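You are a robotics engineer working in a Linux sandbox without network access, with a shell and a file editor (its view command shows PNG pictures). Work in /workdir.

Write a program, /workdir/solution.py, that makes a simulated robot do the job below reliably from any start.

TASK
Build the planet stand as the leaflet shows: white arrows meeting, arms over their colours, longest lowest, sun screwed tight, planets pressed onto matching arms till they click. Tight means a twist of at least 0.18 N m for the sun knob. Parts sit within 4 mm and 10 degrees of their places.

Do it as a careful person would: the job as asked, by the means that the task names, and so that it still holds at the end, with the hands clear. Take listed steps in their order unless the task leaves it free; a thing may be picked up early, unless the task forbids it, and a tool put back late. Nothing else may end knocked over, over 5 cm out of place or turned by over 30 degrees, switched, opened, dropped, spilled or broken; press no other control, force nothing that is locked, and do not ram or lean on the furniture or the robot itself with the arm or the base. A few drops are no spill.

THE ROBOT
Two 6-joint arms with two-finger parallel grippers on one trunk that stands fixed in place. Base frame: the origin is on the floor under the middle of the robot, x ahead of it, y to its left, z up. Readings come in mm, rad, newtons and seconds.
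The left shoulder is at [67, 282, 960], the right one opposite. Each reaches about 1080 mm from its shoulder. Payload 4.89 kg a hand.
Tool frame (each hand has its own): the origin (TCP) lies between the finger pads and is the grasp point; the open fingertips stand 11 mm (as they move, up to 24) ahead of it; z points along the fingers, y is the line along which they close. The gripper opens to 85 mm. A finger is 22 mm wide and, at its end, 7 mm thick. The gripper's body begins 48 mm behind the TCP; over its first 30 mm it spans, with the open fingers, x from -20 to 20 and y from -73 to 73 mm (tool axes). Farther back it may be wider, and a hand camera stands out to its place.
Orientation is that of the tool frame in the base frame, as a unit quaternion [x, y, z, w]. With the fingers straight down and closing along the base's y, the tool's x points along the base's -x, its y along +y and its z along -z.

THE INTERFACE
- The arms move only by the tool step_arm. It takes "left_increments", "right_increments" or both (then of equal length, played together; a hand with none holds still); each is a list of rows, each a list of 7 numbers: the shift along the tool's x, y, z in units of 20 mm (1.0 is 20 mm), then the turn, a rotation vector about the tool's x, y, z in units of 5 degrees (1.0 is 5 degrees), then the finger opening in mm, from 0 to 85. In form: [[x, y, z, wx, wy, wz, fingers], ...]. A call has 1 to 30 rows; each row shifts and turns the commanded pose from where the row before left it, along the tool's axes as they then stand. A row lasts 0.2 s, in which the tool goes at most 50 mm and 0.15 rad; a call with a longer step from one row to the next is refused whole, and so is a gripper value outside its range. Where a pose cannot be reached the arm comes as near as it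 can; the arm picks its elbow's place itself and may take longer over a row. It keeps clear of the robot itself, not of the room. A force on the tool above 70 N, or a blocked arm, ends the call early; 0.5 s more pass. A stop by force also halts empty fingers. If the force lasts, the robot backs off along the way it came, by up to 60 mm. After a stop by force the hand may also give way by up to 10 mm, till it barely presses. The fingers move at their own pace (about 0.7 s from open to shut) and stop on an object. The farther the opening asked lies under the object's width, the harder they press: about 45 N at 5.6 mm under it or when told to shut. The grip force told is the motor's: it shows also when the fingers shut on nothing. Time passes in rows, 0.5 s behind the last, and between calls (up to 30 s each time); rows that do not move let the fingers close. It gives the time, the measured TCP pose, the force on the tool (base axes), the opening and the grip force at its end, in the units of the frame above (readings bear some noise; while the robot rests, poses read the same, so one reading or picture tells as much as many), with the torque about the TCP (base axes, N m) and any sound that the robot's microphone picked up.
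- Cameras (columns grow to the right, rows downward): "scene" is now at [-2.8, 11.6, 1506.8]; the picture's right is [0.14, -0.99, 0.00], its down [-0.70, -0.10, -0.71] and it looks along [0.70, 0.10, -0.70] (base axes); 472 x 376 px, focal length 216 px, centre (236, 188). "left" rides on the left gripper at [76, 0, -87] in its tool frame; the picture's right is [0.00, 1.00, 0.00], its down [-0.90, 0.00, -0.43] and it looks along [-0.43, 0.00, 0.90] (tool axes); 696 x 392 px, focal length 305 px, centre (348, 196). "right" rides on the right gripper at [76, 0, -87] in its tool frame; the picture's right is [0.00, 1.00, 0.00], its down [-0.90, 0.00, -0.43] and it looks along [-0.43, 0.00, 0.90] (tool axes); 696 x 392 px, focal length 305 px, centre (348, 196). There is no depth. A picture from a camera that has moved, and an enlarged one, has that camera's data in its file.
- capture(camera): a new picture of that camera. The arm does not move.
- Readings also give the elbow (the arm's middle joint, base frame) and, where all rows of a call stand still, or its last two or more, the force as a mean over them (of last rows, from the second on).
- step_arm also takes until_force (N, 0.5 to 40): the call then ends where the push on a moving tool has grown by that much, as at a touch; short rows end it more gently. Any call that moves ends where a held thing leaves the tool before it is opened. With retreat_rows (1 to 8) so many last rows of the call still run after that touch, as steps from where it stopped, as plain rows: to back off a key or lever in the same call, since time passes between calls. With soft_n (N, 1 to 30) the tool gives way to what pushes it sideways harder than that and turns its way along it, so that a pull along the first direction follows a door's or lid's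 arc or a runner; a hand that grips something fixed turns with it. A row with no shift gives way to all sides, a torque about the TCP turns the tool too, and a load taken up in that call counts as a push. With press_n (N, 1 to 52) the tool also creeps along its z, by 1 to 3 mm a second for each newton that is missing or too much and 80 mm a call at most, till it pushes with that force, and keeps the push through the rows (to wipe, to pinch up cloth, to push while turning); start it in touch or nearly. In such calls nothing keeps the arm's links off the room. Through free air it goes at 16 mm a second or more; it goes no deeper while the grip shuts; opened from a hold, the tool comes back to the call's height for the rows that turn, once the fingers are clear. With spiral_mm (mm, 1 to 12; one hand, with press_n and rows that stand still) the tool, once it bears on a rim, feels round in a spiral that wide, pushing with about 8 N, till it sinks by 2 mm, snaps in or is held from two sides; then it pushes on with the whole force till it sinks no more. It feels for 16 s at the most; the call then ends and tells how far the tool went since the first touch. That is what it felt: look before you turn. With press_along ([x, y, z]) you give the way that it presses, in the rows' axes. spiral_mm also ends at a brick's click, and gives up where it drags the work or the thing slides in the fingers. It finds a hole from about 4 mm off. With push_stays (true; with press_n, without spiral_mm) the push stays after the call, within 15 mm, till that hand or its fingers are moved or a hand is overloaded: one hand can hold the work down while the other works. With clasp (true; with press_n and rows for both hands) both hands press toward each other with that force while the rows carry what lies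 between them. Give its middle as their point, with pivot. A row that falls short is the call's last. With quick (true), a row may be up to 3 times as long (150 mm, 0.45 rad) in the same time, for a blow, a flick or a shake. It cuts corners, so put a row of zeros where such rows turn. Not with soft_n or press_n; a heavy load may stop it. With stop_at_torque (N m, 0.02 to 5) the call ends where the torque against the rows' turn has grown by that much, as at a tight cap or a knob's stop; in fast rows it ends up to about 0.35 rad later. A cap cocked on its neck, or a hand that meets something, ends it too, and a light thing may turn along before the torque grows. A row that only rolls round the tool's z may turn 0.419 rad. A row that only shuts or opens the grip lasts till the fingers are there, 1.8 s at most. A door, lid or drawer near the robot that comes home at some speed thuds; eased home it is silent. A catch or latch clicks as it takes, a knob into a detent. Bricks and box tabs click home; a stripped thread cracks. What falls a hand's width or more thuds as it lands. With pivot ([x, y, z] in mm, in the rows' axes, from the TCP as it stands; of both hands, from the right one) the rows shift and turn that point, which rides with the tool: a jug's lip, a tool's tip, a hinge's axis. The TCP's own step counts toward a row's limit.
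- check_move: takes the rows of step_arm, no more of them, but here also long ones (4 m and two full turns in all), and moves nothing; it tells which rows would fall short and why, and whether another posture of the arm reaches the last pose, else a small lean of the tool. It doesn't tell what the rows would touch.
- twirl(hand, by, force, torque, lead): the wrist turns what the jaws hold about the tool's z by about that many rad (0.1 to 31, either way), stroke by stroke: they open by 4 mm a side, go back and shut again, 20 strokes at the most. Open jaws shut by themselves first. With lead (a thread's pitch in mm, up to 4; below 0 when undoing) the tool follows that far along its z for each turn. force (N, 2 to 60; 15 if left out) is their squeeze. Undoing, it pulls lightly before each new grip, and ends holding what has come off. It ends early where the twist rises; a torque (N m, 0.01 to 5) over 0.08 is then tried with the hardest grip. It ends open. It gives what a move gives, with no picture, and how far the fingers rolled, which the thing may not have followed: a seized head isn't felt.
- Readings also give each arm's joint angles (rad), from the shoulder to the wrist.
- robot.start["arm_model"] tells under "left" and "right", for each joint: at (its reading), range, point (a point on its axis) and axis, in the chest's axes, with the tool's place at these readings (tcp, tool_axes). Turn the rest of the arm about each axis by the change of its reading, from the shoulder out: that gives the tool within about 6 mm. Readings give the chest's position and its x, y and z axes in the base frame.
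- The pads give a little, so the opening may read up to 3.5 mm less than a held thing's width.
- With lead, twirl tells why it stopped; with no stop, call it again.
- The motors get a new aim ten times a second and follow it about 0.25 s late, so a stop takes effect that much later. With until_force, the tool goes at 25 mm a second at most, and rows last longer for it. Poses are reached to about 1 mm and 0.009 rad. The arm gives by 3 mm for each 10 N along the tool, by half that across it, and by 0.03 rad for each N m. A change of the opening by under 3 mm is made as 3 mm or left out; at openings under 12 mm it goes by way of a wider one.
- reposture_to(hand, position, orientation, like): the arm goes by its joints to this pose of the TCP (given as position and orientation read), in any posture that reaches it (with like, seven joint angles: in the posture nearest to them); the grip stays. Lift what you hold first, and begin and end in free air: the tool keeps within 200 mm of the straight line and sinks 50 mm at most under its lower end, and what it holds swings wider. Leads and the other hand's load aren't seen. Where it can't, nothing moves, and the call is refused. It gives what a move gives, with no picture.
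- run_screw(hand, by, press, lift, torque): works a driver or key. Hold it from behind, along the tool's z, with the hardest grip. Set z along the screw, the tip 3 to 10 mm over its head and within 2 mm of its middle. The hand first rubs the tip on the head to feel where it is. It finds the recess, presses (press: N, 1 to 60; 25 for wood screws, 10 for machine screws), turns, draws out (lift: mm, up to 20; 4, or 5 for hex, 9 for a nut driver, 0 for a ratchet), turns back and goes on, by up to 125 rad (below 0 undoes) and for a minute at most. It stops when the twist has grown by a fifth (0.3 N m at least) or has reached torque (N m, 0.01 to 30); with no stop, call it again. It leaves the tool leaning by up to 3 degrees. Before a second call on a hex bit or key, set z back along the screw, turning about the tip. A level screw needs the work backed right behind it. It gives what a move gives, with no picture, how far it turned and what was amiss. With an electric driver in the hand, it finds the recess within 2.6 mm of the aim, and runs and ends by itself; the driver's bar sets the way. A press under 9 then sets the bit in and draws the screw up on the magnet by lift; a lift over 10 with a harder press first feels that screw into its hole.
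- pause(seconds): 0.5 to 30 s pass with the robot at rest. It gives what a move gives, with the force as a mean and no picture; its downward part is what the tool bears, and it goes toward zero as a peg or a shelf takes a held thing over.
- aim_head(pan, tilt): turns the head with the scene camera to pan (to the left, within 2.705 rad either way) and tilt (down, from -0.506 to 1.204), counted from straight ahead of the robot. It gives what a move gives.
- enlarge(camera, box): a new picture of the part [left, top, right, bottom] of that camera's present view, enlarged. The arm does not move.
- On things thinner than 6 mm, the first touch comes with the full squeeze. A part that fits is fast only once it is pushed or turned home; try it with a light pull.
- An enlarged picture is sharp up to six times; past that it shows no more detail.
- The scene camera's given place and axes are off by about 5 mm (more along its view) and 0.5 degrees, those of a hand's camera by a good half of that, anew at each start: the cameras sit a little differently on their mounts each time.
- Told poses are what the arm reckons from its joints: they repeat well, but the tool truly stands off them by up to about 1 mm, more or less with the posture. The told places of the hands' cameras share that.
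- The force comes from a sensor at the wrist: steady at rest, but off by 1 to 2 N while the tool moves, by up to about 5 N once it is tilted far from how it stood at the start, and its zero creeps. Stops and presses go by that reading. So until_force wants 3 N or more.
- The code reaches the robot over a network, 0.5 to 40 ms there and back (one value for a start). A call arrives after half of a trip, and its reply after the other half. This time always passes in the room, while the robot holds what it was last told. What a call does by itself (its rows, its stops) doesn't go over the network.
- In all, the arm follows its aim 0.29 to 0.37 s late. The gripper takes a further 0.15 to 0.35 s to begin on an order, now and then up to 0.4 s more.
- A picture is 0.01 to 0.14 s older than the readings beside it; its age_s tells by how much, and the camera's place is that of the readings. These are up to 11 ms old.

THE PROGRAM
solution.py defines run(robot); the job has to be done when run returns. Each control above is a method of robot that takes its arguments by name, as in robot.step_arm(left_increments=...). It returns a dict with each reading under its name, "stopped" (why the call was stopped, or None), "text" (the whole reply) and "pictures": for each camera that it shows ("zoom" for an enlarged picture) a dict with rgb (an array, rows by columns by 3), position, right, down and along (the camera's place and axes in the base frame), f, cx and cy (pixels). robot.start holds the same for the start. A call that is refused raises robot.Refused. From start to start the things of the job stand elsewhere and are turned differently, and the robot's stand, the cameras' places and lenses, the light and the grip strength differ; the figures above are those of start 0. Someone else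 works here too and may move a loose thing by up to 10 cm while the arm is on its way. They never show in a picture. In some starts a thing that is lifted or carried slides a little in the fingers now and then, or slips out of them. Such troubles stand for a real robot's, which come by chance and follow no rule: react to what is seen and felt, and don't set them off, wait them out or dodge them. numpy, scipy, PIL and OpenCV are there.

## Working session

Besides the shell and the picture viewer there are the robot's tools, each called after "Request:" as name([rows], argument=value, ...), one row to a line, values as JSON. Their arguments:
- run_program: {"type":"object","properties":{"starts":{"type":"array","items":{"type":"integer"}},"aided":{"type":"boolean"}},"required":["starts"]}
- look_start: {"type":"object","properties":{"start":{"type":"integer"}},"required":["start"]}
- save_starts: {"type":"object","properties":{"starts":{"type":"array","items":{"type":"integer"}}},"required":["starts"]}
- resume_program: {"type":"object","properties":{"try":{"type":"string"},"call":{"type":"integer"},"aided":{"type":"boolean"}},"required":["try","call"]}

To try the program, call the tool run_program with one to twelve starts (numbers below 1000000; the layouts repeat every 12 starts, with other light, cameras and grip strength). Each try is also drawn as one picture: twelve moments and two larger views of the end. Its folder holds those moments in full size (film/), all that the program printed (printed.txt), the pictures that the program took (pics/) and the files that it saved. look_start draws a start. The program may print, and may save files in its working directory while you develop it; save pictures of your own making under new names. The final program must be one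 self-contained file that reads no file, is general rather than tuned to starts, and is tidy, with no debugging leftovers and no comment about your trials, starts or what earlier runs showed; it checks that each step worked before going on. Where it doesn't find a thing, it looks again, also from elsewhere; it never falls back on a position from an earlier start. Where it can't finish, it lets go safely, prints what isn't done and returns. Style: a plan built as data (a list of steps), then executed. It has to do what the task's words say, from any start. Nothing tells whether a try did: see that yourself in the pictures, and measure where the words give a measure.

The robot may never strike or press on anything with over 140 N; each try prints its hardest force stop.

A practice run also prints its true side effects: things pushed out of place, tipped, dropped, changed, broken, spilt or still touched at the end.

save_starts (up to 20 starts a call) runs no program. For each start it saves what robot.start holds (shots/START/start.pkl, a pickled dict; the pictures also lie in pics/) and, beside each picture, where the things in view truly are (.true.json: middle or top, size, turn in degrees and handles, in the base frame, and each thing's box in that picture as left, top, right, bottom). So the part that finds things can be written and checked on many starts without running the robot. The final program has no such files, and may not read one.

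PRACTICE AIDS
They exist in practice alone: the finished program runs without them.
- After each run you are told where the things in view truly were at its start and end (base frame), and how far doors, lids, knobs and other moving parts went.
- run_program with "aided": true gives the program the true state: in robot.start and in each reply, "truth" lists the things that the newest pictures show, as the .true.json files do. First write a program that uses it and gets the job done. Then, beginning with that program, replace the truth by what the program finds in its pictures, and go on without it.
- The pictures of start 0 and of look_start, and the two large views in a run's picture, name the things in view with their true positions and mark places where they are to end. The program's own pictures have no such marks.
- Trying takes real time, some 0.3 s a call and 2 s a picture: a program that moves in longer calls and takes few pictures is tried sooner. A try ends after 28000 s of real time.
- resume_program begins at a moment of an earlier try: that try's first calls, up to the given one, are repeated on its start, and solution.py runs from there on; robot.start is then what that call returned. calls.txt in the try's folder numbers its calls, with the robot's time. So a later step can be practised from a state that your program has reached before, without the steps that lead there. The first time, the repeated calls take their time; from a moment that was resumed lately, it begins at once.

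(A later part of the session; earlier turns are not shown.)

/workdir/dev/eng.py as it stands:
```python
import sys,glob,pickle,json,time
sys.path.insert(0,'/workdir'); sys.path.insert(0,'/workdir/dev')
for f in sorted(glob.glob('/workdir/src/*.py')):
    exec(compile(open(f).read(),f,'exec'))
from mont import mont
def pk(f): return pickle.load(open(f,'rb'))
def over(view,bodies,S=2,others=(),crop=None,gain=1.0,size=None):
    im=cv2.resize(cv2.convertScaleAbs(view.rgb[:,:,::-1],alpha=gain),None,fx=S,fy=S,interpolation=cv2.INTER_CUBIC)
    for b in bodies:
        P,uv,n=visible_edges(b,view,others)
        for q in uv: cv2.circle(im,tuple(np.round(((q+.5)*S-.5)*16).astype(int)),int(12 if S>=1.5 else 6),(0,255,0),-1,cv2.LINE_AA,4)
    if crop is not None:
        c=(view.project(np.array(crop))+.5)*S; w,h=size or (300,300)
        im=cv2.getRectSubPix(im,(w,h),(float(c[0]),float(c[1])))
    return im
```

```bash
cd /workdir && ls runs/039_start71 | head -50 && cat runs/039_start71/log.txt | head -50
```

```text
calls.txt
film
film.png
fits
ft.txt
log.txt
pics
printed.txt
solution.py
state0.pkl
survey112.jpg
survey112.pkl
survey118.jpg
survey118.pkl
survey121.jpg
survey121.pkl
survey123.jpg
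survey123.pkl
survey125.jpg
survey125.pkl
survey129.jpg
survey129.pkl
survey132.jpg
survey132.pkl
survey135.jpg
survey135.pkl
survey151.jpg
survey151.pkl
survey157.jpg
survey157.pkl
survey160.jpg
survey160.pkl
survey162.jpg
survey162.pkl
survey164.jpg
survey164.pkl
survey167.jpg
survey167.pkl
survey170.jpg
survey170.pkl
survey173.jpg
survey173.pkl
survey190.jpg
survey190.pkl
survey196.jpg
survey196.pkl
survey198.jpg
survey198.pkl
survey200.jpg
survey200.pkl
1 2s l get_ready<_get_ready n=4  399.5 410.4 1089.7 F -0.2 -0.3 0.1 T 0.05 -0.02 0.01 w 85.3 0.1  
2 2s l rest<get_ready<_get_ready n=1  399.5 410.3 1089.7 F -0.2 -0.3 -0.2 T 0.04 -0.03 0.02 w 85.3 0.1  
   fit1 <genexpr> finger marks q=1.00 at [ 399.46  409.45 1090.79] d [ 0.01 -0.64  1.03] rot [ 0.09 -0.04 -0.04] tilt 179.8 yaw 179.9
   fit2 <genexpr> finger marks q=1.00 at [ 399.46  409.45 1090.8 ] d [ 0.01 -0.64 -3.96] rot [ 0.09 -0.04 -0.04] tilt 179.8 yaw 179.9
   fit3 <genexpr> finger marks q=1.00 at [ 399.46  409.45 1090.78] d [ 0.02 -0.65  6.02] rot [ 0.09 -0.03 -0.04] tilt 179.8 yaw 179.9
   fit4 <genexpr> finger marks q=0.68 at [ 399.45  409.39 1099.96] d [-0.01 -0.7   0.21] rot [ 0.02 -0.01  0.01] tilt 179.9 yaw 180.0
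   fit5 <genexpr> finger marks q=0.60 at [ 399.46  409.45 1079.68] d [ 0.02 -0.66 -0.07] rot [ 0.01 -0.01  0.  ] tilt 179.9 yaw 180.0
5 6s r get_ready<_get_ready n=13  399.9 -409.8 1089.7 F 0.1 0.6 0.0 T -0.08 0.01 0.0 w 85.3 0.0  
6 7s r rest<get_ready<_get_ready n=1  400.2 -409.6 1089.8 F 0.0 0.4 0.2 T -0.06 0.0 0.01 w 85.3 0.1  
   fit6 <genexpr> finger marks q=0.99 at [ 398.08 -413.11 1087.2 ] d [-2.38 -4.25 -1.46] rot [ 0.    0.05 -0.02] tilt 179.8 yaw 180.0
   fit7 <genexpr> finger marks q=0.99 at [ 398.08 -413.11 1087.21] d [-2.39 -4.23 -6.45] rot [ 0.    0.05 -0.02] tilt 179.8 yaw 180.0
   fit8 <genexpr> finger marks q=0.99 at [ 398.08 -413.11 1087.19] d [-2.38 -4.26  3.52] rot [ 0.    0.05 -0.02] tilt 179.8 yaw 180.0
   fit9 <genexpr> finger marks q=0.77 at [ 398.11 -413.14 1098.25] d [-2.35 -4.25 -0.41] rot [-0.    0.02 -0.01] tilt 179.8 yaw 180.0
   fit10 <genexpr> finger marks q=0.78 at [ 398.05 -413.09 1077.74] d [-2.4  -4.26 -0.92] rot [-0.    0.01 -0.01] tilt 179.8 yaw 180.0
   fit11 spot_base marble q=0.90 at [859.26 128.69 773.54] d [-0.74  0.69 -0.46] rot [ 0. -0. -0.] tilt 0.0 yaw -0.0
   fit12 find_fixtures tray q=0.81 at [817.71 127.83 749.54] d [-1.54 -0.86 -0.  ] rot [-0.   -0.   -0.84] tilt 0.0 yaw 89.2
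16 16s l travel<go_and_look<measure_base n=18  828.4 146.0 981.8 F -0.7 0.0 0.0 T 0.0 -0.1 0.0 w 85.3 0.0  
   fit13 spot_base marble q=0.92 at [861.12 134.72 771.15] d [-0.14  0.03 -2.39] rot [-0.  0. -0.] tilt 0.0 yaw -0.0
   fit14 measure_base base q=0.86 at [860.74 134.85 772.35] d [-0.38  0.13  1.2 ] rot [0. 0. 1.] tilt 0.0 yaw 90.0
20 20s l travel<park<get_ready n=18  400.0 412.0 1086.7 F 0.1 0.0 -0.1 T 0.02 0.01 0.0 w 85.3 0.0  
21 21s l settle<travel n=1  400.4 409.9 1088.7 F 0.2 0.1 0.2 T -0.02 0.01 0.0 w 85.3 0.2  
   fit15 get_ready base q=0.90 at [859.76 128.58 773.3 ] d [-0.97 -6.27  0.95] rot [ 0. -0. -0.] tilt 0.0 yaw 90.0
   fit16 find_fixtures tray q=0.81 at [818.94 133.95 748.35] d [-1.29 -1.01  0.  ] rot [ 0.   -0.   -0.84] tilt 0.0 yaw 89.2
   spotted 15 of 17 missing ['dial', 'orange planet']
   base [860.74 134.85 772.35] 90.0 tray [818.94 133.95 748.35] ['leaflet', 'wall', 'wall']
==== step 0 dial call 27 time 21.3
   spotted 15 of 17 missing ['dial', 'orange planet']
   spotted 15 of 17 missing ['dial', 'orange planet']
40 45s l travel<go_and_look<search_round n=20  919.0 196.0 937.6 F 0.5 -0.2 -0.8 T 0.0 0.05 0.0 w 85.3 0.1  
41 46s l settle<travel n=1  919.0 195.0 940.5 F 0.1 -0.2 0.0 T 0.01 0.01 0.03 w 85.3 0.0  
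   spotted 0 of 1 missing ['dial']
43 49s l travel<go_and_look<search_round n=9  652.1 168.3 959.0 F 0.2 -0.5 -0.5 T 0.08 0.05 0.01 w 85.3 0.0  
   spotted 0 of 1 missing ['dial']
45 52s l travel<go_and_look<search_round n=10  819.7 399.5 960.2 F -0.1 -0.7 -0.2 T 0.09 -0.03 0.02 w 85.3 0.1  
   spotted 0 of 1 missing ['dial']
47 56s l travel<park<travel n=15  399.3 410.2 1088.0 F 0.1 0.3 -0.6 T -0.04 -0.01 0.03 w 85.3 0.1  
48 61s r travel<go_and_look<search_round n=17  817.6 -149.2 958.4 F -0.3 -0.3 0.0 T 0.05 -0.05 0.0 w 85.3 0.1  
   spotted 0 of 1 missing ['dial']
50 65s r travel<park<travel n=17  400.2 -409.5 1089.4 F 0.5 -0.2 0.4 T 0.04 0.08 -0.02 w 85.3 0.0  
51 69s l travel<go_and_look<search_round n=15  763.2 585.7 960.3 F -0.2 -0.1 -0.3 T 0.02 -0.04 0.03 w 85.3 0.0  
   spotted 0 of 1 missing ['dial']
53 73s l travel<park<travel n=15  400.6 408.0 1086.4 F 0.5 0.4 -0.3 T -0.05 0.05 0.01 w 85.3 0.0  
54 74s l settle<travel n=1  399.7 410.1 1088.2 F 0.3 0.0 -0.3 T 0.0 0.03 0.02 w 85.3 0.0  
55 78s r travel<go_and_look<search_round n=13  748.7 -353.4 959.4 F 0.4 0.0 0.2 T -0.01 0.04 0.01 w 85.3 0.1  
   spotted 0 of 1 missing ['dial']
## [56] dial: the dial is not to be found
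57 79s r rest<get_clear<recover n=3  748.8 -353.4 959.7 F 0.5 0.2 0.0 T -0.03 0.06 0.0 w 85.3 0.1  
58 81s r shift<get_clear n=1 {'until_force': 12} 748.6 -353.3 978.0 F 0.0 -0.4 -0.8 T 0.06 0.0 -0.01 w 85.3 0.1  
59 84s r travel<park<travel n=13  400.2 -412.5 1087.0 F 0.5 0.1 -0.6 T 0.01 0.07 -0.01 w 85.3 0.0  
60 85s r settle<travel n=1  399.9 -409.4 1088.4 F 0.0 -0.7 -0.4 T 0.1 -0.01 0.0 w 85.3 0.0  
```

View /workdir/runs/039_start71/survey112.jpg

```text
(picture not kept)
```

```bash
cd /workdir && cat src/a_geometry.py src/b_shapes.py src/c_parts.py src/d_fit.py; cat dev/ld.py
```

```text
"""Builds the planet stand: dial, five arms with spacers, sun knob, five planets.

Lengths are in mm, forces in N, angles in degrees.  A frame is a 4x4 matrix.
"""
from collections.abc import Callable
from contextlib import suppress
from dataclasses import dataclass, field, replace
from functools import cached_property, lru_cache
from itertools import product

import cv2
import numpy as np
from scipy.ndimage import gaussian_filter1d
from scipy.spatial.transform import Rotation

# --------------------------------------------------------------------------
# Frames
# --------------------------------------------------------------------------

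UP = np.array([0.0, 0.0, 1.0])


def frame(place=(0, 0, 0), axes=None):
    result = np.eye(4)
    result[:3, 3] = place
    if axes is not None:
        result[:3, :3] = axes
    return result


def turn(vector):
    """The rotation matrix of a rotation vector in degrees."""
    return Rotation.from_rotvec(np.radians(vector)).as_matrix()


def turn_between(first, second):
    """The rotation vector in degrees that takes one set of axes to another."""
    return np.degrees(Rotation.from_matrix(second[:3, :3] @ first[:3, :3].T).as_rotvec())


def inverse(pose):
    return frame(-pose[:3, :3].T @ pose[:3, 3], pose[:3, :3].T)


def carry(pose, points):
    return np.asarray(points, float) @ pose[:3, :3].T + pose[:3, 3]


def shifted(pose, shift):
    return frame(pose[:3, 3] + shift, pose[:3, :3])


def raised(pose, height):
    return shifted(pose, height * UP)


def turned(pose, vector, pivot=None):
    """The pose turned about a pivot (its own origin if none is given)."""
    pivot = pose[:3, 3] if pivot is None else pivot
    rotation = turn(vector)
    return frame(pivot + rotation @ (pose[:3, 3] - pivot), rotation @ pose[:3, :3])


def unit(vectors):
    return vectors / np.maximum(np.linalg.norm(vectors, axis=-1, keepdims=True), 1e-9)


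def heading(degrees):
    radians = np.radians(np.asarray(degrees, float))
    return np.stack([np.cos(radians), np.sin(radians), np.zeros_like(radians)], -1)


def bearing(vector):
    return float(np.degrees(np.arctan2(vector[1], vector[0])))


def wrapped(degrees):
    return (degrees + 180) % 360 - 180


def swing(first, second):
    """The shortest rotation vector that takes one direction to another."""
    axis = np.cross(first, second)
    return unit(axis) * np.degrees(np.arctan2(np.linalg.norm(axis), np.dot(first, second)))


def tilt_of(pose):
    return float(np.degrees(np.arccos(np.clip(pose[2, 2], -1, 1))))


def level(place, yaw=0.0):
    return frame(place, turn(yaw * UP))


def span(low, high, step):
    return np.arange(low, high + step / 2, step, dtype=float)


def grid(xs, ys, height):
    return np.stack(np.meshgrid(xs, ys, [height]), -1).reshape(-1, 3)


# --------------------------------------------------------------------------
# Shapes
# --------------------------------------------------------------------------

def line_samples(start, end, spacing):
    """Points along a straight edge, each with the edge's direction: rows of six."""
    count = int(np.clip(round(np.linalg.norm(end - start) / spacing), 1, 120))
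    points = start + np.outer((np.arange(count) + 0.5) / count, end - start)
    return np.hstack([points, np.tile(unit(end - start), (count, 1))])


def circle_samples(centre, radius, spacing, axes=np.eye(3)):
    count = int(np.clip(2 * np.pi * radius / spacing, 12, 96))
    angles = np.arange(count) * 360 / count
    return np.hstack([centre + radius * heading(angles) @ axes.T, heading(angles + 90) @ axes.T])


@dataclass
class Prism:
    """A round, oblong (4 sides) or hexagonal solid along z; outline lists (radius, z) upward."""
    colour: str
    outline: list
    sides: int = 0
    at: tuple = (0.0, 0.0)
    longer: float = 0.0
    hole: "Prism" = None

    def beside(self, points):
        x, y = abs(points[..., 0] - self.at[0]), abs(points[..., 1] - self.at[1])
        if self.sides == 6:
            across = np.maximum(x, 0.5 * x + 0.866 * y)
        elif self.sides == 4:
            across = np.maximum(x - self.longer, y)
        else:
            across = np.hypot(x, y)
        radii, heights = np.transpose(self.outline)
        return across - np.interp(points[..., 2], heights, radii)

    def distance(self, points):
        z = points[..., 2]
        result = np.maximum(self.beside(points), np.maximum(self.outline[0][1] - z, z - self.outline[-1][1]))
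        return result if self.hole is None else np.maximum(result, -self.hole.beside(points))

    def upright_edges(self, radius, z, eye):
        """Where the upright edges, or a round solid's flanks as seen from the eye, pass at height z."""
        if self.sides == 4:
            flat = np.array([[1, 1, 0], [-1, 1, 0], [-1, -1, 0], [1, -1, 0]]) * [radius + self.longer, radius, 0]
        elif self.sides == 6:
            flat = heading(np.arange(30.0, 390, 60)) * radius / 0.866
        else:
            toward = eye[:2] - self.at
            half = np.degrees(np.arccos(min(radius / max(np.linalg.norm(toward), 1e-6), 1.0)))
            flat = heading(bearing(toward) + np.array([-half, half])) * radius
        return flat + [*self.at, z]

    def edges(self, eye, spacing):
        rings = [self.upright_edges(radius, z, eye) for radius, z in self.outline]
        found = [line_samples(a, b, spacing) for low, high in zip(rings, rings[1:])
                 for a, b in zip(low, high) if np.linalg.norm(b - a) > spacing / 2]
        for ring, (radius, z) in zip(rings, self.outline):
            if self.sides:
                found += [line_samples(a, b, spacing) for a, b in zip(ring, np.roll(ring, 1, 0))]
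            else:
                found.append(circle_samples(np.array([*self.at, z]), radius, spacing))
        return np.vstack(found + ([self.hole.edges(eye, spacing)] if self.hole else []))

    @cached_property
    def skin(self):
        """Points that outline the solid from every side."""
        solid = replace(self, hole=None)
        eyes = 1e4 * heading(np.array([0.0] if self.sides else [0.0, 60.0, 120.0]))
        return np.unique(np.vstack([solid.edges(eye, 4.0)[:, :3] for eye in eyes]).round(2), axis=0)


@dataclass
class Ball:
    colour: str
    radius: float

    def distance(self, points):
        return np.linalg.norm(points, axis=-1) - self.radius

    def edges(self, eye, spacing):
        share = self.radius / np.linalg.norm(eye)
        return circle_samples(eye * share ** 2, self.radius * np.sqrt(1 - share ** 2), spacing / 2,
                              turn(swing(UP, unit(eye))))

    @cached_property
    def skin(self):
        return np.vstack([circle_samples(z * self.radius * UP, self.radius * np.sqrt(1 - z * z), 5.0)[:, :3]
                          for z in np.sin(np.radians(np.arange(-80, 81, 20)))])


@dataclass
class Print:
    """Straight edges of a pattern on a surface, each given by its two ends."""
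    ends: np.ndarray
    colour: str = None

    def distance(self, points):
        return np.full(points.shape[:-1], np.inf)

    def edges(self, eye, spacing):
        return np.vstack([line_samples(start, end, spacing) for start, end in np.asarray(self.ends, float)])

    @cached_property
    def skin(self):
        return np.reshape(self.ends, (-1, 3))

    @property
    def inside(self):
        return self.skin.mean(0) + np.vstack([np.zeros(3), self.ends[:, 0] - self.skin.mean(0)]) / 2

    @property
    def outside(self):
        return self.skin.mean(0) + 2 * (self.ends.mean(1) - self.skin.mean(0))


def disc(colour, radius, low, high, chamfer=0.0, **more):
    outline = [(radius - chamfer, low), (radius, low + chamfer), (radius, high - chamfer), (radius - chamfer, high)]
    return Prism(colour, outline if chamfer else outline[1:3], **more)


def block(colour, xs, ys, zs):
    half_x, half_y = abs(xs[1] - xs[0]) / 2, abs(ys[1] - ys[0]) / 2
    return Prism(colour, [(half_y, min(zs)), (half_y, max(zs))], 4, (np.mean(xs), np.mean(ys)), half_x - half_y)


@dataclass(eq=False)
class Body:
    """Solids that move together."""
    name: str
    solids: list
    pose: np.ndarray = field(default_factory=frame)
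    skin: np.ndarray = None

    def __post_init__(self):
        if self.skin is None:
            self.skin = np.vstack([solid.skin for solid in self.solids])

    @property
    def place(self):
        return self.pose[:3, 3]

    def at(self, pose):
        return replace(self, pose=pose)

    def points(self):
        return carry(self.pose, self.skin)

    def distance(self, points):
        local = carry(inverse(self.pose), points)
        return np.min([solid.distance(local) for solid in self.solids], axis=0)


def gap_between(first, second):
    """The least distance between two bodies; below zero where they overlap."""
    gap = second.distance(first.points()).min()
    return gap if gap > 45 else min(gap, first.distance(second.points()).min())


# --------------------------------------------------------------------------
# The kit.  A ring's origin is the middle of its hole, a knob's the middle of
# its ball, the base's the foot of the post.  z is up when a part is in place;
# x runs along an arm, and the white arrows lie on y.
# --------------------------------------------------------------------------

ARM_LENGTHS = {"blue": 122.0, "orange": 104.0, "red": 88.0, "green": 72.0, "grey": 56.0}
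SECTORS = {"blue": 0.0, "red": 120.0, "grey": 180.0, "orange": 240.0, "green": 300.0}
PLANET_RADII = {"grey": 12.0, "green": 14.0, "red": 13.0, "orange": 17.0, "blue": 16.0}
BASE_HEIGHT, TRAY_HEIGHT, DIAL_RADIUS = 24.0, 9.0, 81.5
HEX_HEIGHT, POST_HEIGHT = 113.0, 125.0
BOSS_TOP, PEG_TOP = 16.0, 23.5
THREAD_PITCH = 1.25
BAR_WIDTH, FINGER_PLAY = 13.0, 10.0


@dataclass(eq=False)
class Part(Body):
    """A part of the kit.

    width is what the fingers span, give or take the leeway;
    marks pair a colour with points that show it, rough marks do so however the part lies;
    tilts are the ways in which it may lie other than level; way is how far it goes down its post or peg.
    """
    knob: bool = False
    keyed: bool = False
    width: float = 0.0
    leeway: float = 0.0
    marks: list = ()
    rough_marks: list = ()
    tilts: list = ()
    way: float = 0.0

    @property
    def opening(self):
        """How far the fingers open to pass round the part."""
        return self.width + FINGER_PLAY + 2 * self.leeway

    @property
    def depth(self):
        """How far the underside lies below the origin."""
        return -self.skin[:, 2].min()


def around(radius, z=0.0, count=16):
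    return radius * heading(np.arange(count) * 360 / count) + z * UP


def arrow(tip, foot, z):
    corners = np.array([(0, tip, z), (12, foot, z), (-12, foot, z)], float)
    return Print(np.stack([corners, np.roll(corners, 1, 0)], 1), "white")


def hexagonal_hole(low, high):
    return disc("brass", 6.4, low, high, sides=6)


def make_post():
    return Body("post", [
        Prism("brass", [(6, 0), (6, HEX_HEIGHT - 3.4), (4.3, HEX_HEIGHT + 0.4)], sides=6),
        Prism("brass", [(4, HEX_HEIGHT + 0.4), (4, POST_HEIGHT - 1.5), (3, POST_HEIGHT)])])


def make_base():
    marble = Prism("marble", [(100, -BASE_HEIGHT), (100, -8), (96, 0)])
    marks = [("dark", np.vstack([around(72), around(93, count=32), around(97, -18, 32)])),
             ("brass", np.outer(span(20, 110, 10), UP))]
    return Part("base", [marble, arrow(82, 94.3, 0.1)], marks=marks)


def make_dial():
    corners = np.array([[[radius * heading(angle + side) - 4.9 * UP for radius in (23, 61)]
                         for side in (-11.5, 11.5)] for angle in SECTORS.values()])
    hole, pointer = hexagonal_hole(-8, 5), arrow(DIAL_RADIUS, 65.5, -4.9)
    solids = [disc("brass", 18, -5, 5, hole=hole), disc("navy", DIAL_RADIUS, -8, -5, hole=hole), pointer,
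              *(Print(edges, colour) for edges, colour in zip(corners, SECTORS))]
    marks = [("brass", around(14, 3)), ("navy", 45 * heading(span(30, 330, 60)) - 5 * UP), ("white", pointer.inside)]
    marks += [(colour, np.outer(span(30, 54, 8), heading(angle)) - 5 * UP) for colour, angle in SECTORS.items()]
    return Part("dial", solids, keyed=True, width=36, marks=marks, tilts=around(10, count=6))


def make_arm(colour):
    length = ARM_LENGTHS[colour]
    solids = [disc("brass", 14, -5, 5, 0.6, hole=hexagonal_hole(-5, 5)),
              block(colour, (12, length + 7), (-6, 6), (-5, 3)),
              disc("brass", 5.75, 3, BOSS_TOP, at=(length, 0)),
              Prism("brass", [(2.4, BOSS_TOP), (2.4, PEG_TOP - 1.3), (1.4, PEG_TOP)], at=(length, 0))]
    bar = grid(span(22, length - 14, 5), (-3, 3), 0)
    marks, rough_marks = [("brass", around(11, 3)), (colour, bar)], [("brass", around(5, 7)), (colour, bar + 4 * UP)]
    tilts = [*around(12, count=4), (0, 25, 0), (0, -25, 0), *((roll, 0, 0) for roll in (-115, -90, 90, 115))]
    return Part(f"{colour} arm", solids, keyed=True, width=28, marks=marks, rough_marks=rough_marks, tilts=tilts)


def make_spacer():
    hole = Prism("brass", [(8.35, -5), (7.35, -4), (7.35, 4), (8.35, 5)])
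    marks = [("brass", np.vstack([around(10, 4), around(10.5, -1)])), ("not brass", around(20))]
    rough_marks = [("brass", np.vstack([around(4, 1), around(7, 4), around(4, 7)])), ("not brass", around(22))]
    tilts = [*around(33, count=6), *90 * heading(span(195, 345, 30))]
    return Part("spacer", [disc("brass", 12.5, -5, 5, 0.6, hole=hole)], width=25, marks=marks, rough_marks=rough_marks,
                tilts=tilts)


def make_knob(name, colour, radius, collar, start, end, bore):
    """A ball with a collar that reaches from start to end below its middle."""
    ball = Ball(colour, radius)
    hole = Prism("brass", [(bore + 1.4, -end), (bore, 1.5 - end), (bore, -start)])
    marks = [(colour, 0.85 * ball.skin[::2]), (f"not {colour}", around(1.7 * radius))]
    tilts = [*around(82, count=12), *around(125, count=7), *around(163, count=3)]
    return Part(name, [ball, disc("brass", collar, -end, -start, hole=hole)], knob=True, width=2 * radius, marks=marks,
                tilts=tilts)


def make_planet(colour):
    radius = PLANET_RADII[colour]
    return make_knob(f"{colour} planet", colour, radius, 7.4, radius - 1, radius + 7.2, 2.9)


def make_sun():
    return make_knob("sun", "brass", 20.0, 14.0, 16.5, 30.0, 4.0)


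def makeshift(part):
    """The part for a rough hold: a knob as a ball with something sticking out, an arm with its bar first."""
    if part.knob:
        return replace(part, solids=part.solids[:1], skin=None, pose=level(part.place), leeway=part.depth - part.width / 2)
    if part.name.endswith("arm"):
        hub, bar, *rest = part.solids
        return replace(part, solids=[bar, hub, *rest], width=BAR_WIDTH, leeway=3.0)
    return part


def make_tray():
    return Body("tray", [block("wood", (-420, 420), (-160, 160), (-TRAY_HEIGHT, 0))])


def make_pins():
    return Body("pins", [disc("brass", 2.8, 0, 8, at=(385, y)) for y in span(-124, 124, 62)])


def make_leaflet():
    across = span(-200, 200, 20)
    marks = [("white", grid(12, across, 45)), ("white", grid(2, across, 8)), ("wood", grid(-12, across, 0)),
             ("wood", grid(span(0, 40, 10), (-228, 228), 0)), ("white", grid((4, 8), (-205, 205), 20))]
    return Part("leaflet", [block("paper", (0, 130), (-222, 222), (0, 320))], keyed=True, marks=marks)


# --------------------------------------------------------------------------
# Pictures, and fitting a body's edges to them
# --------------------------------------------------------------------------

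class View:
    """A picture, the frame of its camera (x right, y down, z along the view) and what blocks its view."""

    def __init__(self, picture, correction=np.eye(4), blockers=()):
        self.blockers = list(blockers)
        axes = np.array([picture["right"], picture["down"], picture["along"]], float).T
        self.told = frame(picture["position"], Rotation.from_matrix(axes).as_matrix())
        self.pose = self.told @ correction
        self.focal = picture["f"]
        self.centre = np.array([picture["cx"], picture["cy"]]) - 0.5
        self.rgb = np.asarray(picture["rgb"], np.float32)
        self.size = np.array(self.rgb.shape[1::-1])
        logs = np.log(cv2.GaussianBlur(self.rgb, (0, 0), 0.8) + 25)
        self.tones = logs @ np.array([[0.33, 1.5, 0], [0.33, -1.5, 1.2], [0.33, 0, -1.2]], np.float32)

    @property
    def eye(self):
        return self.pose[:3, 3]

    def project(self, points):
        local = carry(inverse(self.pose), points)
        return self.centre + self.focal * local[..., :2] / np.maximum(local[..., 2:], 1e-3)

    def shows(self, pixels, margin=0):
        return np.all((pixels >= margin) & (pixels <= self.size - 1 - margin), axis=-1)

    def on_plane(self, pixels, height):
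        """The points at this height that the pixels show."""
        flat = (np.asarray(pixels, float) - self.centre) / self.focal
        rays = np.concatenate([flat, np.ones_like(flat[..., :1])], -1) @ self.pose[:3, :3].T
        return self.eye + rays * (height - self.eye[2]) / np.minimum(rays[..., 2:], -1e-3)

    def pixels_per_mm(self, place):
        return self.focal / np.linalg.norm(place - self.eye)


def sample(image, pixels):
    flat = pixels.astype(np.float32).reshape(len(pixels), -1, 2)
    values = cv2.remap(image, flat[..., 0], flat[..., 1], cv2.INTER_LINEAR, borderMode=cv2.BORDER_REPLICATE)
    return values.reshape(pixels.shape[:-1] + image.shape[2:])


def hidden(points, eye, bodies):
    """Which points have one of the bodies between them and the eye."""
    rays = points[:, None] + np.geomspace(0.4, 110, 44)[:, None] * unit(eye - points)[:, None]
    return np.any([body.distance(rays).min(1) < -0.05 for body in bodies], axis=0)


def visible_edges(body, view, others):
    """The body's edge points that a view shows, their pixels and the edges' normals there."""
    eye = carry(inverse(body.pose), view.eye)
    spacing = max(0.8, 7 / view.pixels_per_mm(body.place))
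    edges = np.vstack([solid.edges(eye, spacing) for solid in body.solids])
    points = carry(body.pose, edges[:, :3])
    pixels = view.project(points)
    along = view.project(points + 0.1 * edges[:, 3:] @ body.pose[:3, :3].T) - pixels
    keep = view.shows(pixels, 4) & (np.linalg.norm(along, axis=1) > 0.02 * view.pixels_per_mm(body.place))
    keep[keep] = ~hidden(points[keep], view.eye, [body, *others, *view.blockers])
    return points[keep], pixels[keep], unit(along[keep])[:, ::-1] * [1, -1]


def nudged(pose, step):
    """The pose shifted by step[:3] and turned by step[3:], both in its own axes."""
    return pose @ frame(step[:3], turn(step[3:]))


def edge_profiles(body, views, others, span):
    """For each visible edge point: the edge strength across it, and its pixel shift per step of the pose."""
    strengths, slopes = [], []
    offsets = np.arange(-span, span + 1)
    for view in views:
        points, pixels, normals = visible_edges(body, view, others)
        if len(points) == 0:
            continue
        across = pixels[:, None] + offsets[:, None] * normals[:, None]
        tones = sum(sample(view.tones, across + side * normals[:, None, ::-1] * [1, -1]) for side in (-2, 0, 2)) / 3
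        strengths.append(np.linalg.norm(gaussian_filter1d(tones, 0.8, axis=1, order=1, mode="nearest"), axis=2))
        local = carry(inverse(body.pose), points)
        moved = [view.project(carry(nudged(body.pose, 0.01 * step), local)) for step in np.eye(6)]
        slopes.append(np.stack([((new - pixels) * normals).sum(1) / 0.01 for new in moved], 1))
    if not strengths:
        return np.zeros((0, len(offsets))), np.zeros((0, 6))
    return np.vstack(strengths), np.vstack(slopes)


def search_step(strengths, slopes, spread, offset, rng):
    """The step of the pose that puts most edge points on edges; offset is the way already gone."""
    span = strengths.shape[1] // 2
    merit = strengths / (strengths + 0.04)
    merit = merit - 0.7 * gaussian_filter1d(merit, 5, axis=1, mode="nearest")
    rows = np.arange(len(merit))[:, None]
    steps = np.vstack([np.zeros(6), rng.normal(size=(1500, 6)) * spread])
    for blur in (4.0, 3.0, 2.0, 1.5, 1.0, 0.7, 0.5, 0.5):
        smooth = gaussian_filter1d(merit, blur, axis=1, mode="constant")
        columns = np.clip(np.rint(slopes @ steps.T).astype(int) + span, 0, 2 * span)
        scores = smooth[rows, columns].mean(0) * blur ** 0.5 - 0.002 * (((steps + offset) / spread) ** 2).sum(1)
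        best = steps[np.argsort(-scores)[:40]]
        information = slopes.T @ slopes / len(slopes) / (0.45 * blur) ** 2 + np.diag(4 / spread ** 2)
        jitter = rng.normal(size=(40, 20, 6)) @ np.linalg.cholesky(np.linalg.inv(information)).T
        steps = np.vstack([best, (best[:, None] + jitter).reshape(-1, 6)])
    return best[0]


def polish_step(strengths, slopes, spread, offset):
    """A least-squares step toward the nearest edges, and the share of edge points that have one."""
    span = strengths.shape[1] // 2
    rows = np.arange(len(strengths))
    peaks = (strengths[:, 1:-1] >= strengths[:, :-2]) & (strengths[:, 1:-1] >= strengths[:, 2:])
    liking = peaks * strengths[:, 1:-1] * np.exp(-0.5 * (np.arange(1 - span, span) / 1.8) ** 2)
    best = liking.argmax(1) + 1
    before, top, after = (strengths[rows, best + side] for side in (-1, 0, 1))
    misses = best - span + np.clip(0.5 * (before - after) / np.minimum(before - 2 * top + after, -1e-9), -0.5, 0.5)
    trust = (liking.max(1) > 0) * top ** 2 / (top ** 2 + 0.03 ** 2)
    step = np.zeros(6)
    for _ in range(6):
        weights = trust / (1 + (misses - slopes @ step) ** 2) ** 2 / 4
        step = np.linalg.solve(slopes.T * weights @ slopes + np.diag(1 / spread ** 2),
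                               slopes.T @ (weights * misses) - offset / spread ** 2)
    return step, float(np.mean((abs(misses - slopes @ step) < 1.5) & (trust > 0.15)))


def fit(body, views, spread, others=()):
    """Moves the body onto the edges in the views; returns it and the share of its edges found.

    spread holds how far off its pose may be: three shifts and three turns, in the body's axes.
    """
    spread = np.maximum(np.array(spread, float), 1e-3)
    rng = np.random.default_rng(0)
    offset, share = np.zeros(6), 0.0
    for search in (1.0, 0.4, None, None, None):
        strengths, slopes = edge_profiles(body, views, others, 60 if search else 6)
        if len(slopes) < 15:
            return body, 0.0
        if search:
            some = rng.permutation(len(slopes))[:400]
            step = search_step(strengths[some], slopes[some], spread * search, offset * search ** 2, rng)
        else:
            step, share = polish_step(strengths, slopes, spread, offset)
        body, offset = body.at(nudged(body.pose, step)), offset + step
    return body, share


def fit_widening(body, views, spreads, others):
    """Fits with ever wider spreads; a small change has the benefit of the doubt."""
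    best, least = (body, 0.0), 0.0
    for spread in spreads:
        if least < 0.9:
            found = fit(body, views, spread, others)
            if found[1] > least:
                best, least = found, found[1] + 0.08
    return best


from dims import *
import io
from PIL import Image
def load(f):
    u=pickle.Unpickler(open(f,'rb')); u.persistent_load=lambda n: None if n=='ROBOT' else globals()[n]
    return u.load()
def asview(d):
    v=View.__new__(View); v.blockers=[]; v.__dict__.update(d); v.rgb=v.rgb.astype(np.float32)
    logs=np.log(cv2.GaussianBlur(v.rgb,(0,0),.8)+25); v.tones=logs@np.array([[0.33,1.5,0],[0.33,-1.5,1.2],[0.33,0,-1.2]],np.float32); return v
def picview(f,corr=np.eye(4)):
    d=json.load(open(f[:-4]+'.json')); d['rgb']=np.array(Image.open(f).convert('RGB')); return View(d,corr)
np.set_printoptions(precision=2,suppress=True,linewidth=200)
```

```bash
cd /workdir && cat dev/dims.py | head -30; ls runs/039_start71/ | grep survey | head -50; cat dev/hooks.py
```

```text
from eng import *
def fitdims(make,d0,items,iters=12,sig=None,spread=(3,3,3,10,10,5),span=10,others=(),anchor=0):
    """make(d,key)->Body; items: list of [key,pose,views(,spread)]"""
    names=list(d0); d=dict(d0); n=len(names); tot=np.zeros(n+6*len(items))
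    for it in range(iters):
        w0=max(1.8,span*0.5*0.7**it); J=[];M=[];T=[]
        for k,item in enumerate(items):
            key,pose,views=item[:3]; b=make(d,key).at(pose)
            bs=[make({**d,nm:d[nm]+1e-3},key) for nm in names]
            for v in views:
                eye=carry(inverse(pose),v.eye); sp=max(.5,5/v.pixels_per_mm(b.place))+1.234e-2
                E=lambda bb:np.vstack([s.edges(eye,sp) for s in bb.solids])
                e=E(b); P=carry(pose,e[:,:3]); uv=v.project(P); al=v.project(P+.1*e[:,3:]@pose[:3,:3].T)-uv
                keep=v.shows(uv,4)&(np.linalg.norm(al,axis=1)>.02*v.pixels_per_mm(b.place)); keep[keep]=~hidden(P[keep],v.eye,[b,*others])
                nr=unit(al)[:,::-1]*[1,-1]; j=np.zeros((len(e),n+6*len(items)))
                for i,bb in enumerate(bs):
                    e2=E(bb)
                    if len(e2)==len(e): j[:,i]=((v.project(carry(pose,e2[:,:3]))-uv)*nr).sum(1)/1e-3
                for i,st in enumerate(np.eye(6)): j[:,n+6*k+i]=((v.project(carry(nudged(pose,.01*st),e[:,:3]))-uv)*nr).sum(1)/.01
                uv,nr,j=uv[keep],nr[keep],j[keep]
                if len(uv)==0: continue
                off=np.arange(-span,span+1); ac=uv[:,None]+off[:,None]*nr[:,None]
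                t=sum(sample(v.tones,ac+s*nr[:,None,::-1]*[1,-1]) for s in(-2,0,2))/3
                S=np.linalg.norm(gaussian_filter1d(t,.8,axis=1,order=1,mode='nearest'),axis=2); r=np.arange(len(S))
                pk_=(S[:,1:-1]>=S[:,:-2])&(S[:,1:-1]>=S[:,2:]); lk=pk_*S[:,1:-1]*np.exp(-.5*(off[1:-1]/w0)**2); be=lk.argmax(1)+1
                a,tp,c=(S[r,be+s] for s in(-1,0,1)); M.append(be-span+np.clip(.5*(a-c)/np.minimum(a-2*tp+c,-1e-9),-.5,.5)); T.append((lk.max(1)>0)*tp**2/(tp**2+.03**2)); J.append(j)
        J=np.vstack(J);M=np.concatenate(M);T=np.concatenate(T); x=np.zeros(J.shape[1])
        pr=np.r_[[(sig or {}).get(nm,.5) for nm in names],np.concatenate([np.maximum(i[3] if len(i)>3 else spread,1e-3) for i in items])]
        for _ in range(6):
            w=T/(1+((M-J@x)/(w0/1.8))**2)**2/4; H=J.T*w@J+np.diag(1/pr**2); x=np.linalg.solve(H,J.T@(w*M)-anchor*tot/pr**2)
survey112.jpg
survey112.pkl
survey118.jpg
survey118.pkl
survey121.jpg
survey121.pkl
survey123.jpg
survey123.pkl
survey125.jpg
survey125.pkl
survey129.jpg
survey129.pkl
survey132.jpg
survey132.pkl
survey135.jpg
survey135.pkl
survey151.jpg
survey151.pkl
survey157.jpg
survey157.pkl
survey160.jpg
survey160.pkl
survey162.jpg
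survey162.pkl
survey164.jpg
survey164.pkl
survey167.jpg
survey167.pkl
survey170.jpg
survey170.pkl
survey173.jpg
survey173.pkl
survey190.jpg
survey190.pkl
survey196.jpg
survey196.pkl
survey198.jpg
survey198.pkl
survey200.jpg
survey200.pkl
survey202.jpg
survey202.pkl
survey206.jpg
survey206.pkl
survey209.jpg
survey209.pkl
survey212.jpg
survey212.pkl
survey228.jpg
survey228.pkl


# ===== development hooks =====
import pickle, io, base64, time as _time, traceback, builtins, os, sys
np.set_printoptions(precision=2, suppress=True, linewidth=200)
_LOG = open("log.txt", "w") if not globals().get("OFFLINE") else sys.stdout
_S = {"n": 0, "fit": 0, "t": 0}
def log(*a):
    _LOG.write(" ".join(map(str, a)) + "\n"); _LOG.flush()
def print(*a):
    log(f"## [{_S['n']}]", *a); builtins.print(f"[{_S['n']} {_S['t']:.0f}s]", *a)
class _Robot:
    def __init__(s, r): s._r = r; s.start = r.start; s.Refused = r.Refused
    def __getattr__(s, name):
        f = getattr(s._r, name)
        def call(**k):
            if name == "step_arm" and CONFIG.get("drops"):
                names = [fr.name for fr in traceback.extract_stack()]; rng = _S.setdefault("rng", np.random.default_rng(int(abs(sum(s.start["right_position"])) * 10) + CONFIG.get("seed", 0)))
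                if "pick_up" in names: _S["fresh"] = True
                elif "travel" in names and _S.pop("fresh", False):
                    rows = k.get("left_increments") or k.get("right_increments")
                    if rows[0][6] == 0 and len(rows) > 6 and rng.random() < CONFIG["drops"]:
                        i = rng.integers(0, min(len(rows) - 5, 16)); del rows[i + 7:]; log("   TEST DROP at row", i)
                        for row in rows[i:i + 5]: row[6] = _S["w"] + 14
                        rows += [[0] * 7] * 3; _S["cut"] = True
            r = f(**k)
            if _S.pop("cut", False): r["stopped"] = r["stopped"] or "test drop"
            _S["n"] += 1; _S["t"] = r.get("time_s", _S["t"])
            if name in ("capture", "enlarge", "aim_head"): return r
            if not globals().get("OFFLINE"):
                with open("ft.txt", "a") as g:
                    for q in ("left", "right"): g.write(" ".join(map(str, [_S["n"], r["time_s"], int(q == "right"), *r[q + "_position"], *r[q + "_orientation"], *r[q + "_contact_force"], *r[q + "_ft_torque"], r[q + "_width"]])) + "\n")
            h = k.get("hand") or ("left" if "left_increments" in k else "right")
            rows = k.get(h + "_increments", []); _S["w"] = r[h + "_width"]
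            known = ("stopped", "text", "time_s", "pictures", "truth", "chest position", "chest axes", "head pan, tilt")
            extra = {a: b for a, b in r.items() if a not in known and not a.startswith(("left", "right", "stopped"))}
            who = "<".join(fr.name for fr in traceback.extract_stack()[-2:-7:-1] if fr.name not in ("send", "follow", "move", "carry_out", "run", "<module>", "wrapped_"))
            log(f"{_S['n']} {r['time_s']:.0f}s {h[0]} {who} n={len(rows)}", {a: b for a, b in k.items() if "increments" not in a and a != "press_along"} or "", *r[h + "_position"], "F", *r[h + "_contact_force"], "T", *r[h + "_ft_torque"], "w", r[h + "_width"], r[h + "_grasp_force"], (r["stopped"] or "").replace("the force on the tool changed by as much as was asked", "FORCE")[:70].split(";")[0], extra or "")
            return r
        return call
def _over(view, bodies, others=()):
    im = np.ascontiguousarray(view.rgb[:, :, ::-1].astype(np.uint8))
    for b in bodies:
        for q in visible_edges(b, view, others)[1]: cv2.circle(im, tuple(np.round(q * 16).astype(int)), 8, (0, 255, 0), -1, cv2.LINE_AA, 4)
    return im
class _P(pickle.Pickler):
    def persistent_id(s, o):
        if isinstance(o, _Robot): return "ROBOT"
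        if isinstance(o, type) and globals().get(o.__name__) is o and o.__name__ not in ("Rotation",): return o.__name__
    def reducer_override(s, o):
        if isinstance(o, View): return _view, ({k: (v.astype(np.uint8) if k == "rgb" else v) for k, v in vars(o).items() if k != "tones"},)
        return NotImplemented
_view = dict
def _dump(o, f):
    with open(f, "wb") as g: _P(g).dump(o)
def _load(data, robot=None):
    u = pickle.Unpickler(io.BytesIO(data)); u.persistent_load = lambda n: robot if n == "ROBOT" else globals()[n]
    return u.load()
def _shown(fn):
    def wrapped_(body, views, *a, **k):
        depth = _S.get("depth", 0); _S["depth"] = depth + 1
        try: res = fn(body, views, *a, **k)
        finally: _S["depth"] = depth
        if depth == 0 and not globals().get("OFFLINE"):
            b, q = res; _S["fit"] += 1; who = traceback.extract_stack()[-2].name
            log(f"   fit{_S['fit']} {who} {b.name} q={q:.2f} at", b.place, "d", b.place - body.place, "rot", turn_between(body.pose, b.pose), f"tilt {tilt_of(b.pose):.1f} yaw {bearing(b.pose[:3, 0]):.1f}")
            os.makedirs("fits", exist_ok=True); others = a[-1] if a and isinstance(a[-1], list) else ()
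            cv2.imwrite(f"fits/{_S['fit']:03d}_{who}_{b.name.replace(' ', '_')}.jpg", _over(views[0] if isinstance(views, list) else views, [b], others))
            if b.name != "tray": _dump((fn.__name__, body, views, a, res), f"fits/{_S['fit']:03d}.pkl")
        return res
    return wrapped_
fit, fit_lying, fit_stand, fit_widening = _shown(fit), _shown(fit_lying), _shown(fit_stand), _shown(fit_widening)
_choose = choose_grasp
def choose_grasp(part, offers, obstacles, *a, **k):
    t = _time.process_time(); r = _choose(part, offers, obstacles, *a, **k)
    log("   grasp", part.name, round(r[0], 2), r[1] and r[1].side, r[2] and tuple(map(int, r[2].style)), f"{_time.process_time() - t:.1f}s"); return r
_spot = Bench.spot_parts
def _spot_parts(s, view, parts, *a):
    r = _spot(s, view, parts, *a); log("   spotted", len(r), "of", len(parts), "missing", [p.name for p in parts if sum(q.name == p.name for q in r) < sum(q.name == p.name for q in parts)])
    if not globals().get("OFFLINE"):
        cv2.imwrite(f"survey{_S['n']}.jpg", _over(view, [*r, s.base, s.tray, *[b for b in s.room if b.name != 'wall']])); _dump((s, view, parts), f"survey{_S['n']}.pkl")
    return r
Bench.spot_parts = _spot_parts
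_round = Bench.look_round
def _look_round(s, view, part):
    if not globals().get("OFFLINE"): _dump((s, view, part), f"round{_S['n']}.pkl")
    return _round(s, view, part)
Bench.look_round = _look_round
_stroke = stroke
def stroke(*a):
    r = _stroke(*a); log(f"   stroke {a[3]:.0f} sq {a[4]} twist {r:.2f}"); return r
_slide = slide_to
def slide_to(worker, hand, goal, height):
    _slide(worker, hand, goal, height); log("   slid", goal.name, hand.load.place - goal.place)
_carry_out, _run, _plan = carry_out, run, make_plan
def carry_out(worker, step):
    k = [i for i, s in enumerate(_S["plan"]) if s is step][0]
    log(f"==== step {k} {step.part.name} call {_S['n']} time {_S['t']}"); _dump((worker, _S["n"], [s.part for s in _S["plan"]]), f"state{k}.pkl")
    if CONFIG.get("steps") is not None and k not in CONFIG["steps"]: return True
    return _carry_out(worker, step)
_ready = Worker.get_ready
def _get_ready(s):
    _ready(s); log("   base", s.bench.base.place, round(bearing(s.bench.base.pose[:3, 0]), 1), "tray", s.bench.tray.place, [b.name for b in s.bench.room])
Worker.get_ready = _get_ready
def make_plan():
    _S["plan"] = _plan(); return _S["plan"]
def run(robot):
    robot = _Robot(robot)
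    try:
        if "cases" in CONFIG:
            CONFIG["state"], CONFIG["from"] = CONFIG["cases"][min(CONFIG["cases"], key=lambda t: abs(t - robot.start["time_s"]))]
        if "state" in CONFIG:
            worker, _S["n"], parts = _load(base64.b64decode(CONFIG["state"]), robot); plan = make_plan()
            worker.wanted = [s.part for s, p in zip(plan, parts) if p in worker.wanted]
            new = {s.part.name: s.part for s in plan}
            worker.bench.loose = [new[p.name].at(p.pose) for p in worker.bench.loose]
            worker.bench.built = [replace(new[p.name], pose=p.pose, way=p.way) for p in worker.bench.built]
            worker.bench.base = make_base().at(worker.bench.base.pose)
            robot.start = {**robot.start, "arm_model": pickle.loads(base64.b64decode(CONFIG["model"])), "chest position": [0, 0, 960]}; fresh = Worker(robot, [])
            for o, f in ((worker, fresh), (worker.bench, fresh.bench), *zip(worker.hands, fresh.hands)):
                for a, b in vars(f).items(): vars(o).setdefault(a, b)
            if "cases" in CONFIG:
                for h in worker.hands: h.reply, h.held = robot.start, None; h.opening = round(h.width)
                worker.busy = max(worker.hands, key=lambda h: h.pose[0, 3]); worker.bench.loose = []
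                carry_out(worker, plan[CONFIG["from"]]); worker.park(); raise SystemExit
            if "script" in CONFIG: exec(CONFIG["script"], dict(globals(), worker=worker, plan=plan, robot=robot)); return
            for step in plan[CONFIG["from"]:]:
                if not carry_out(worker, step): break
            worker.park()
        else: _run(robot)
    except SystemExit: pass
    except Exception: log(traceback.format_exc()); print('CRASH', traceback.format_exc()[-100:])
    log("==== end", _S["n"], _S["t"])
```

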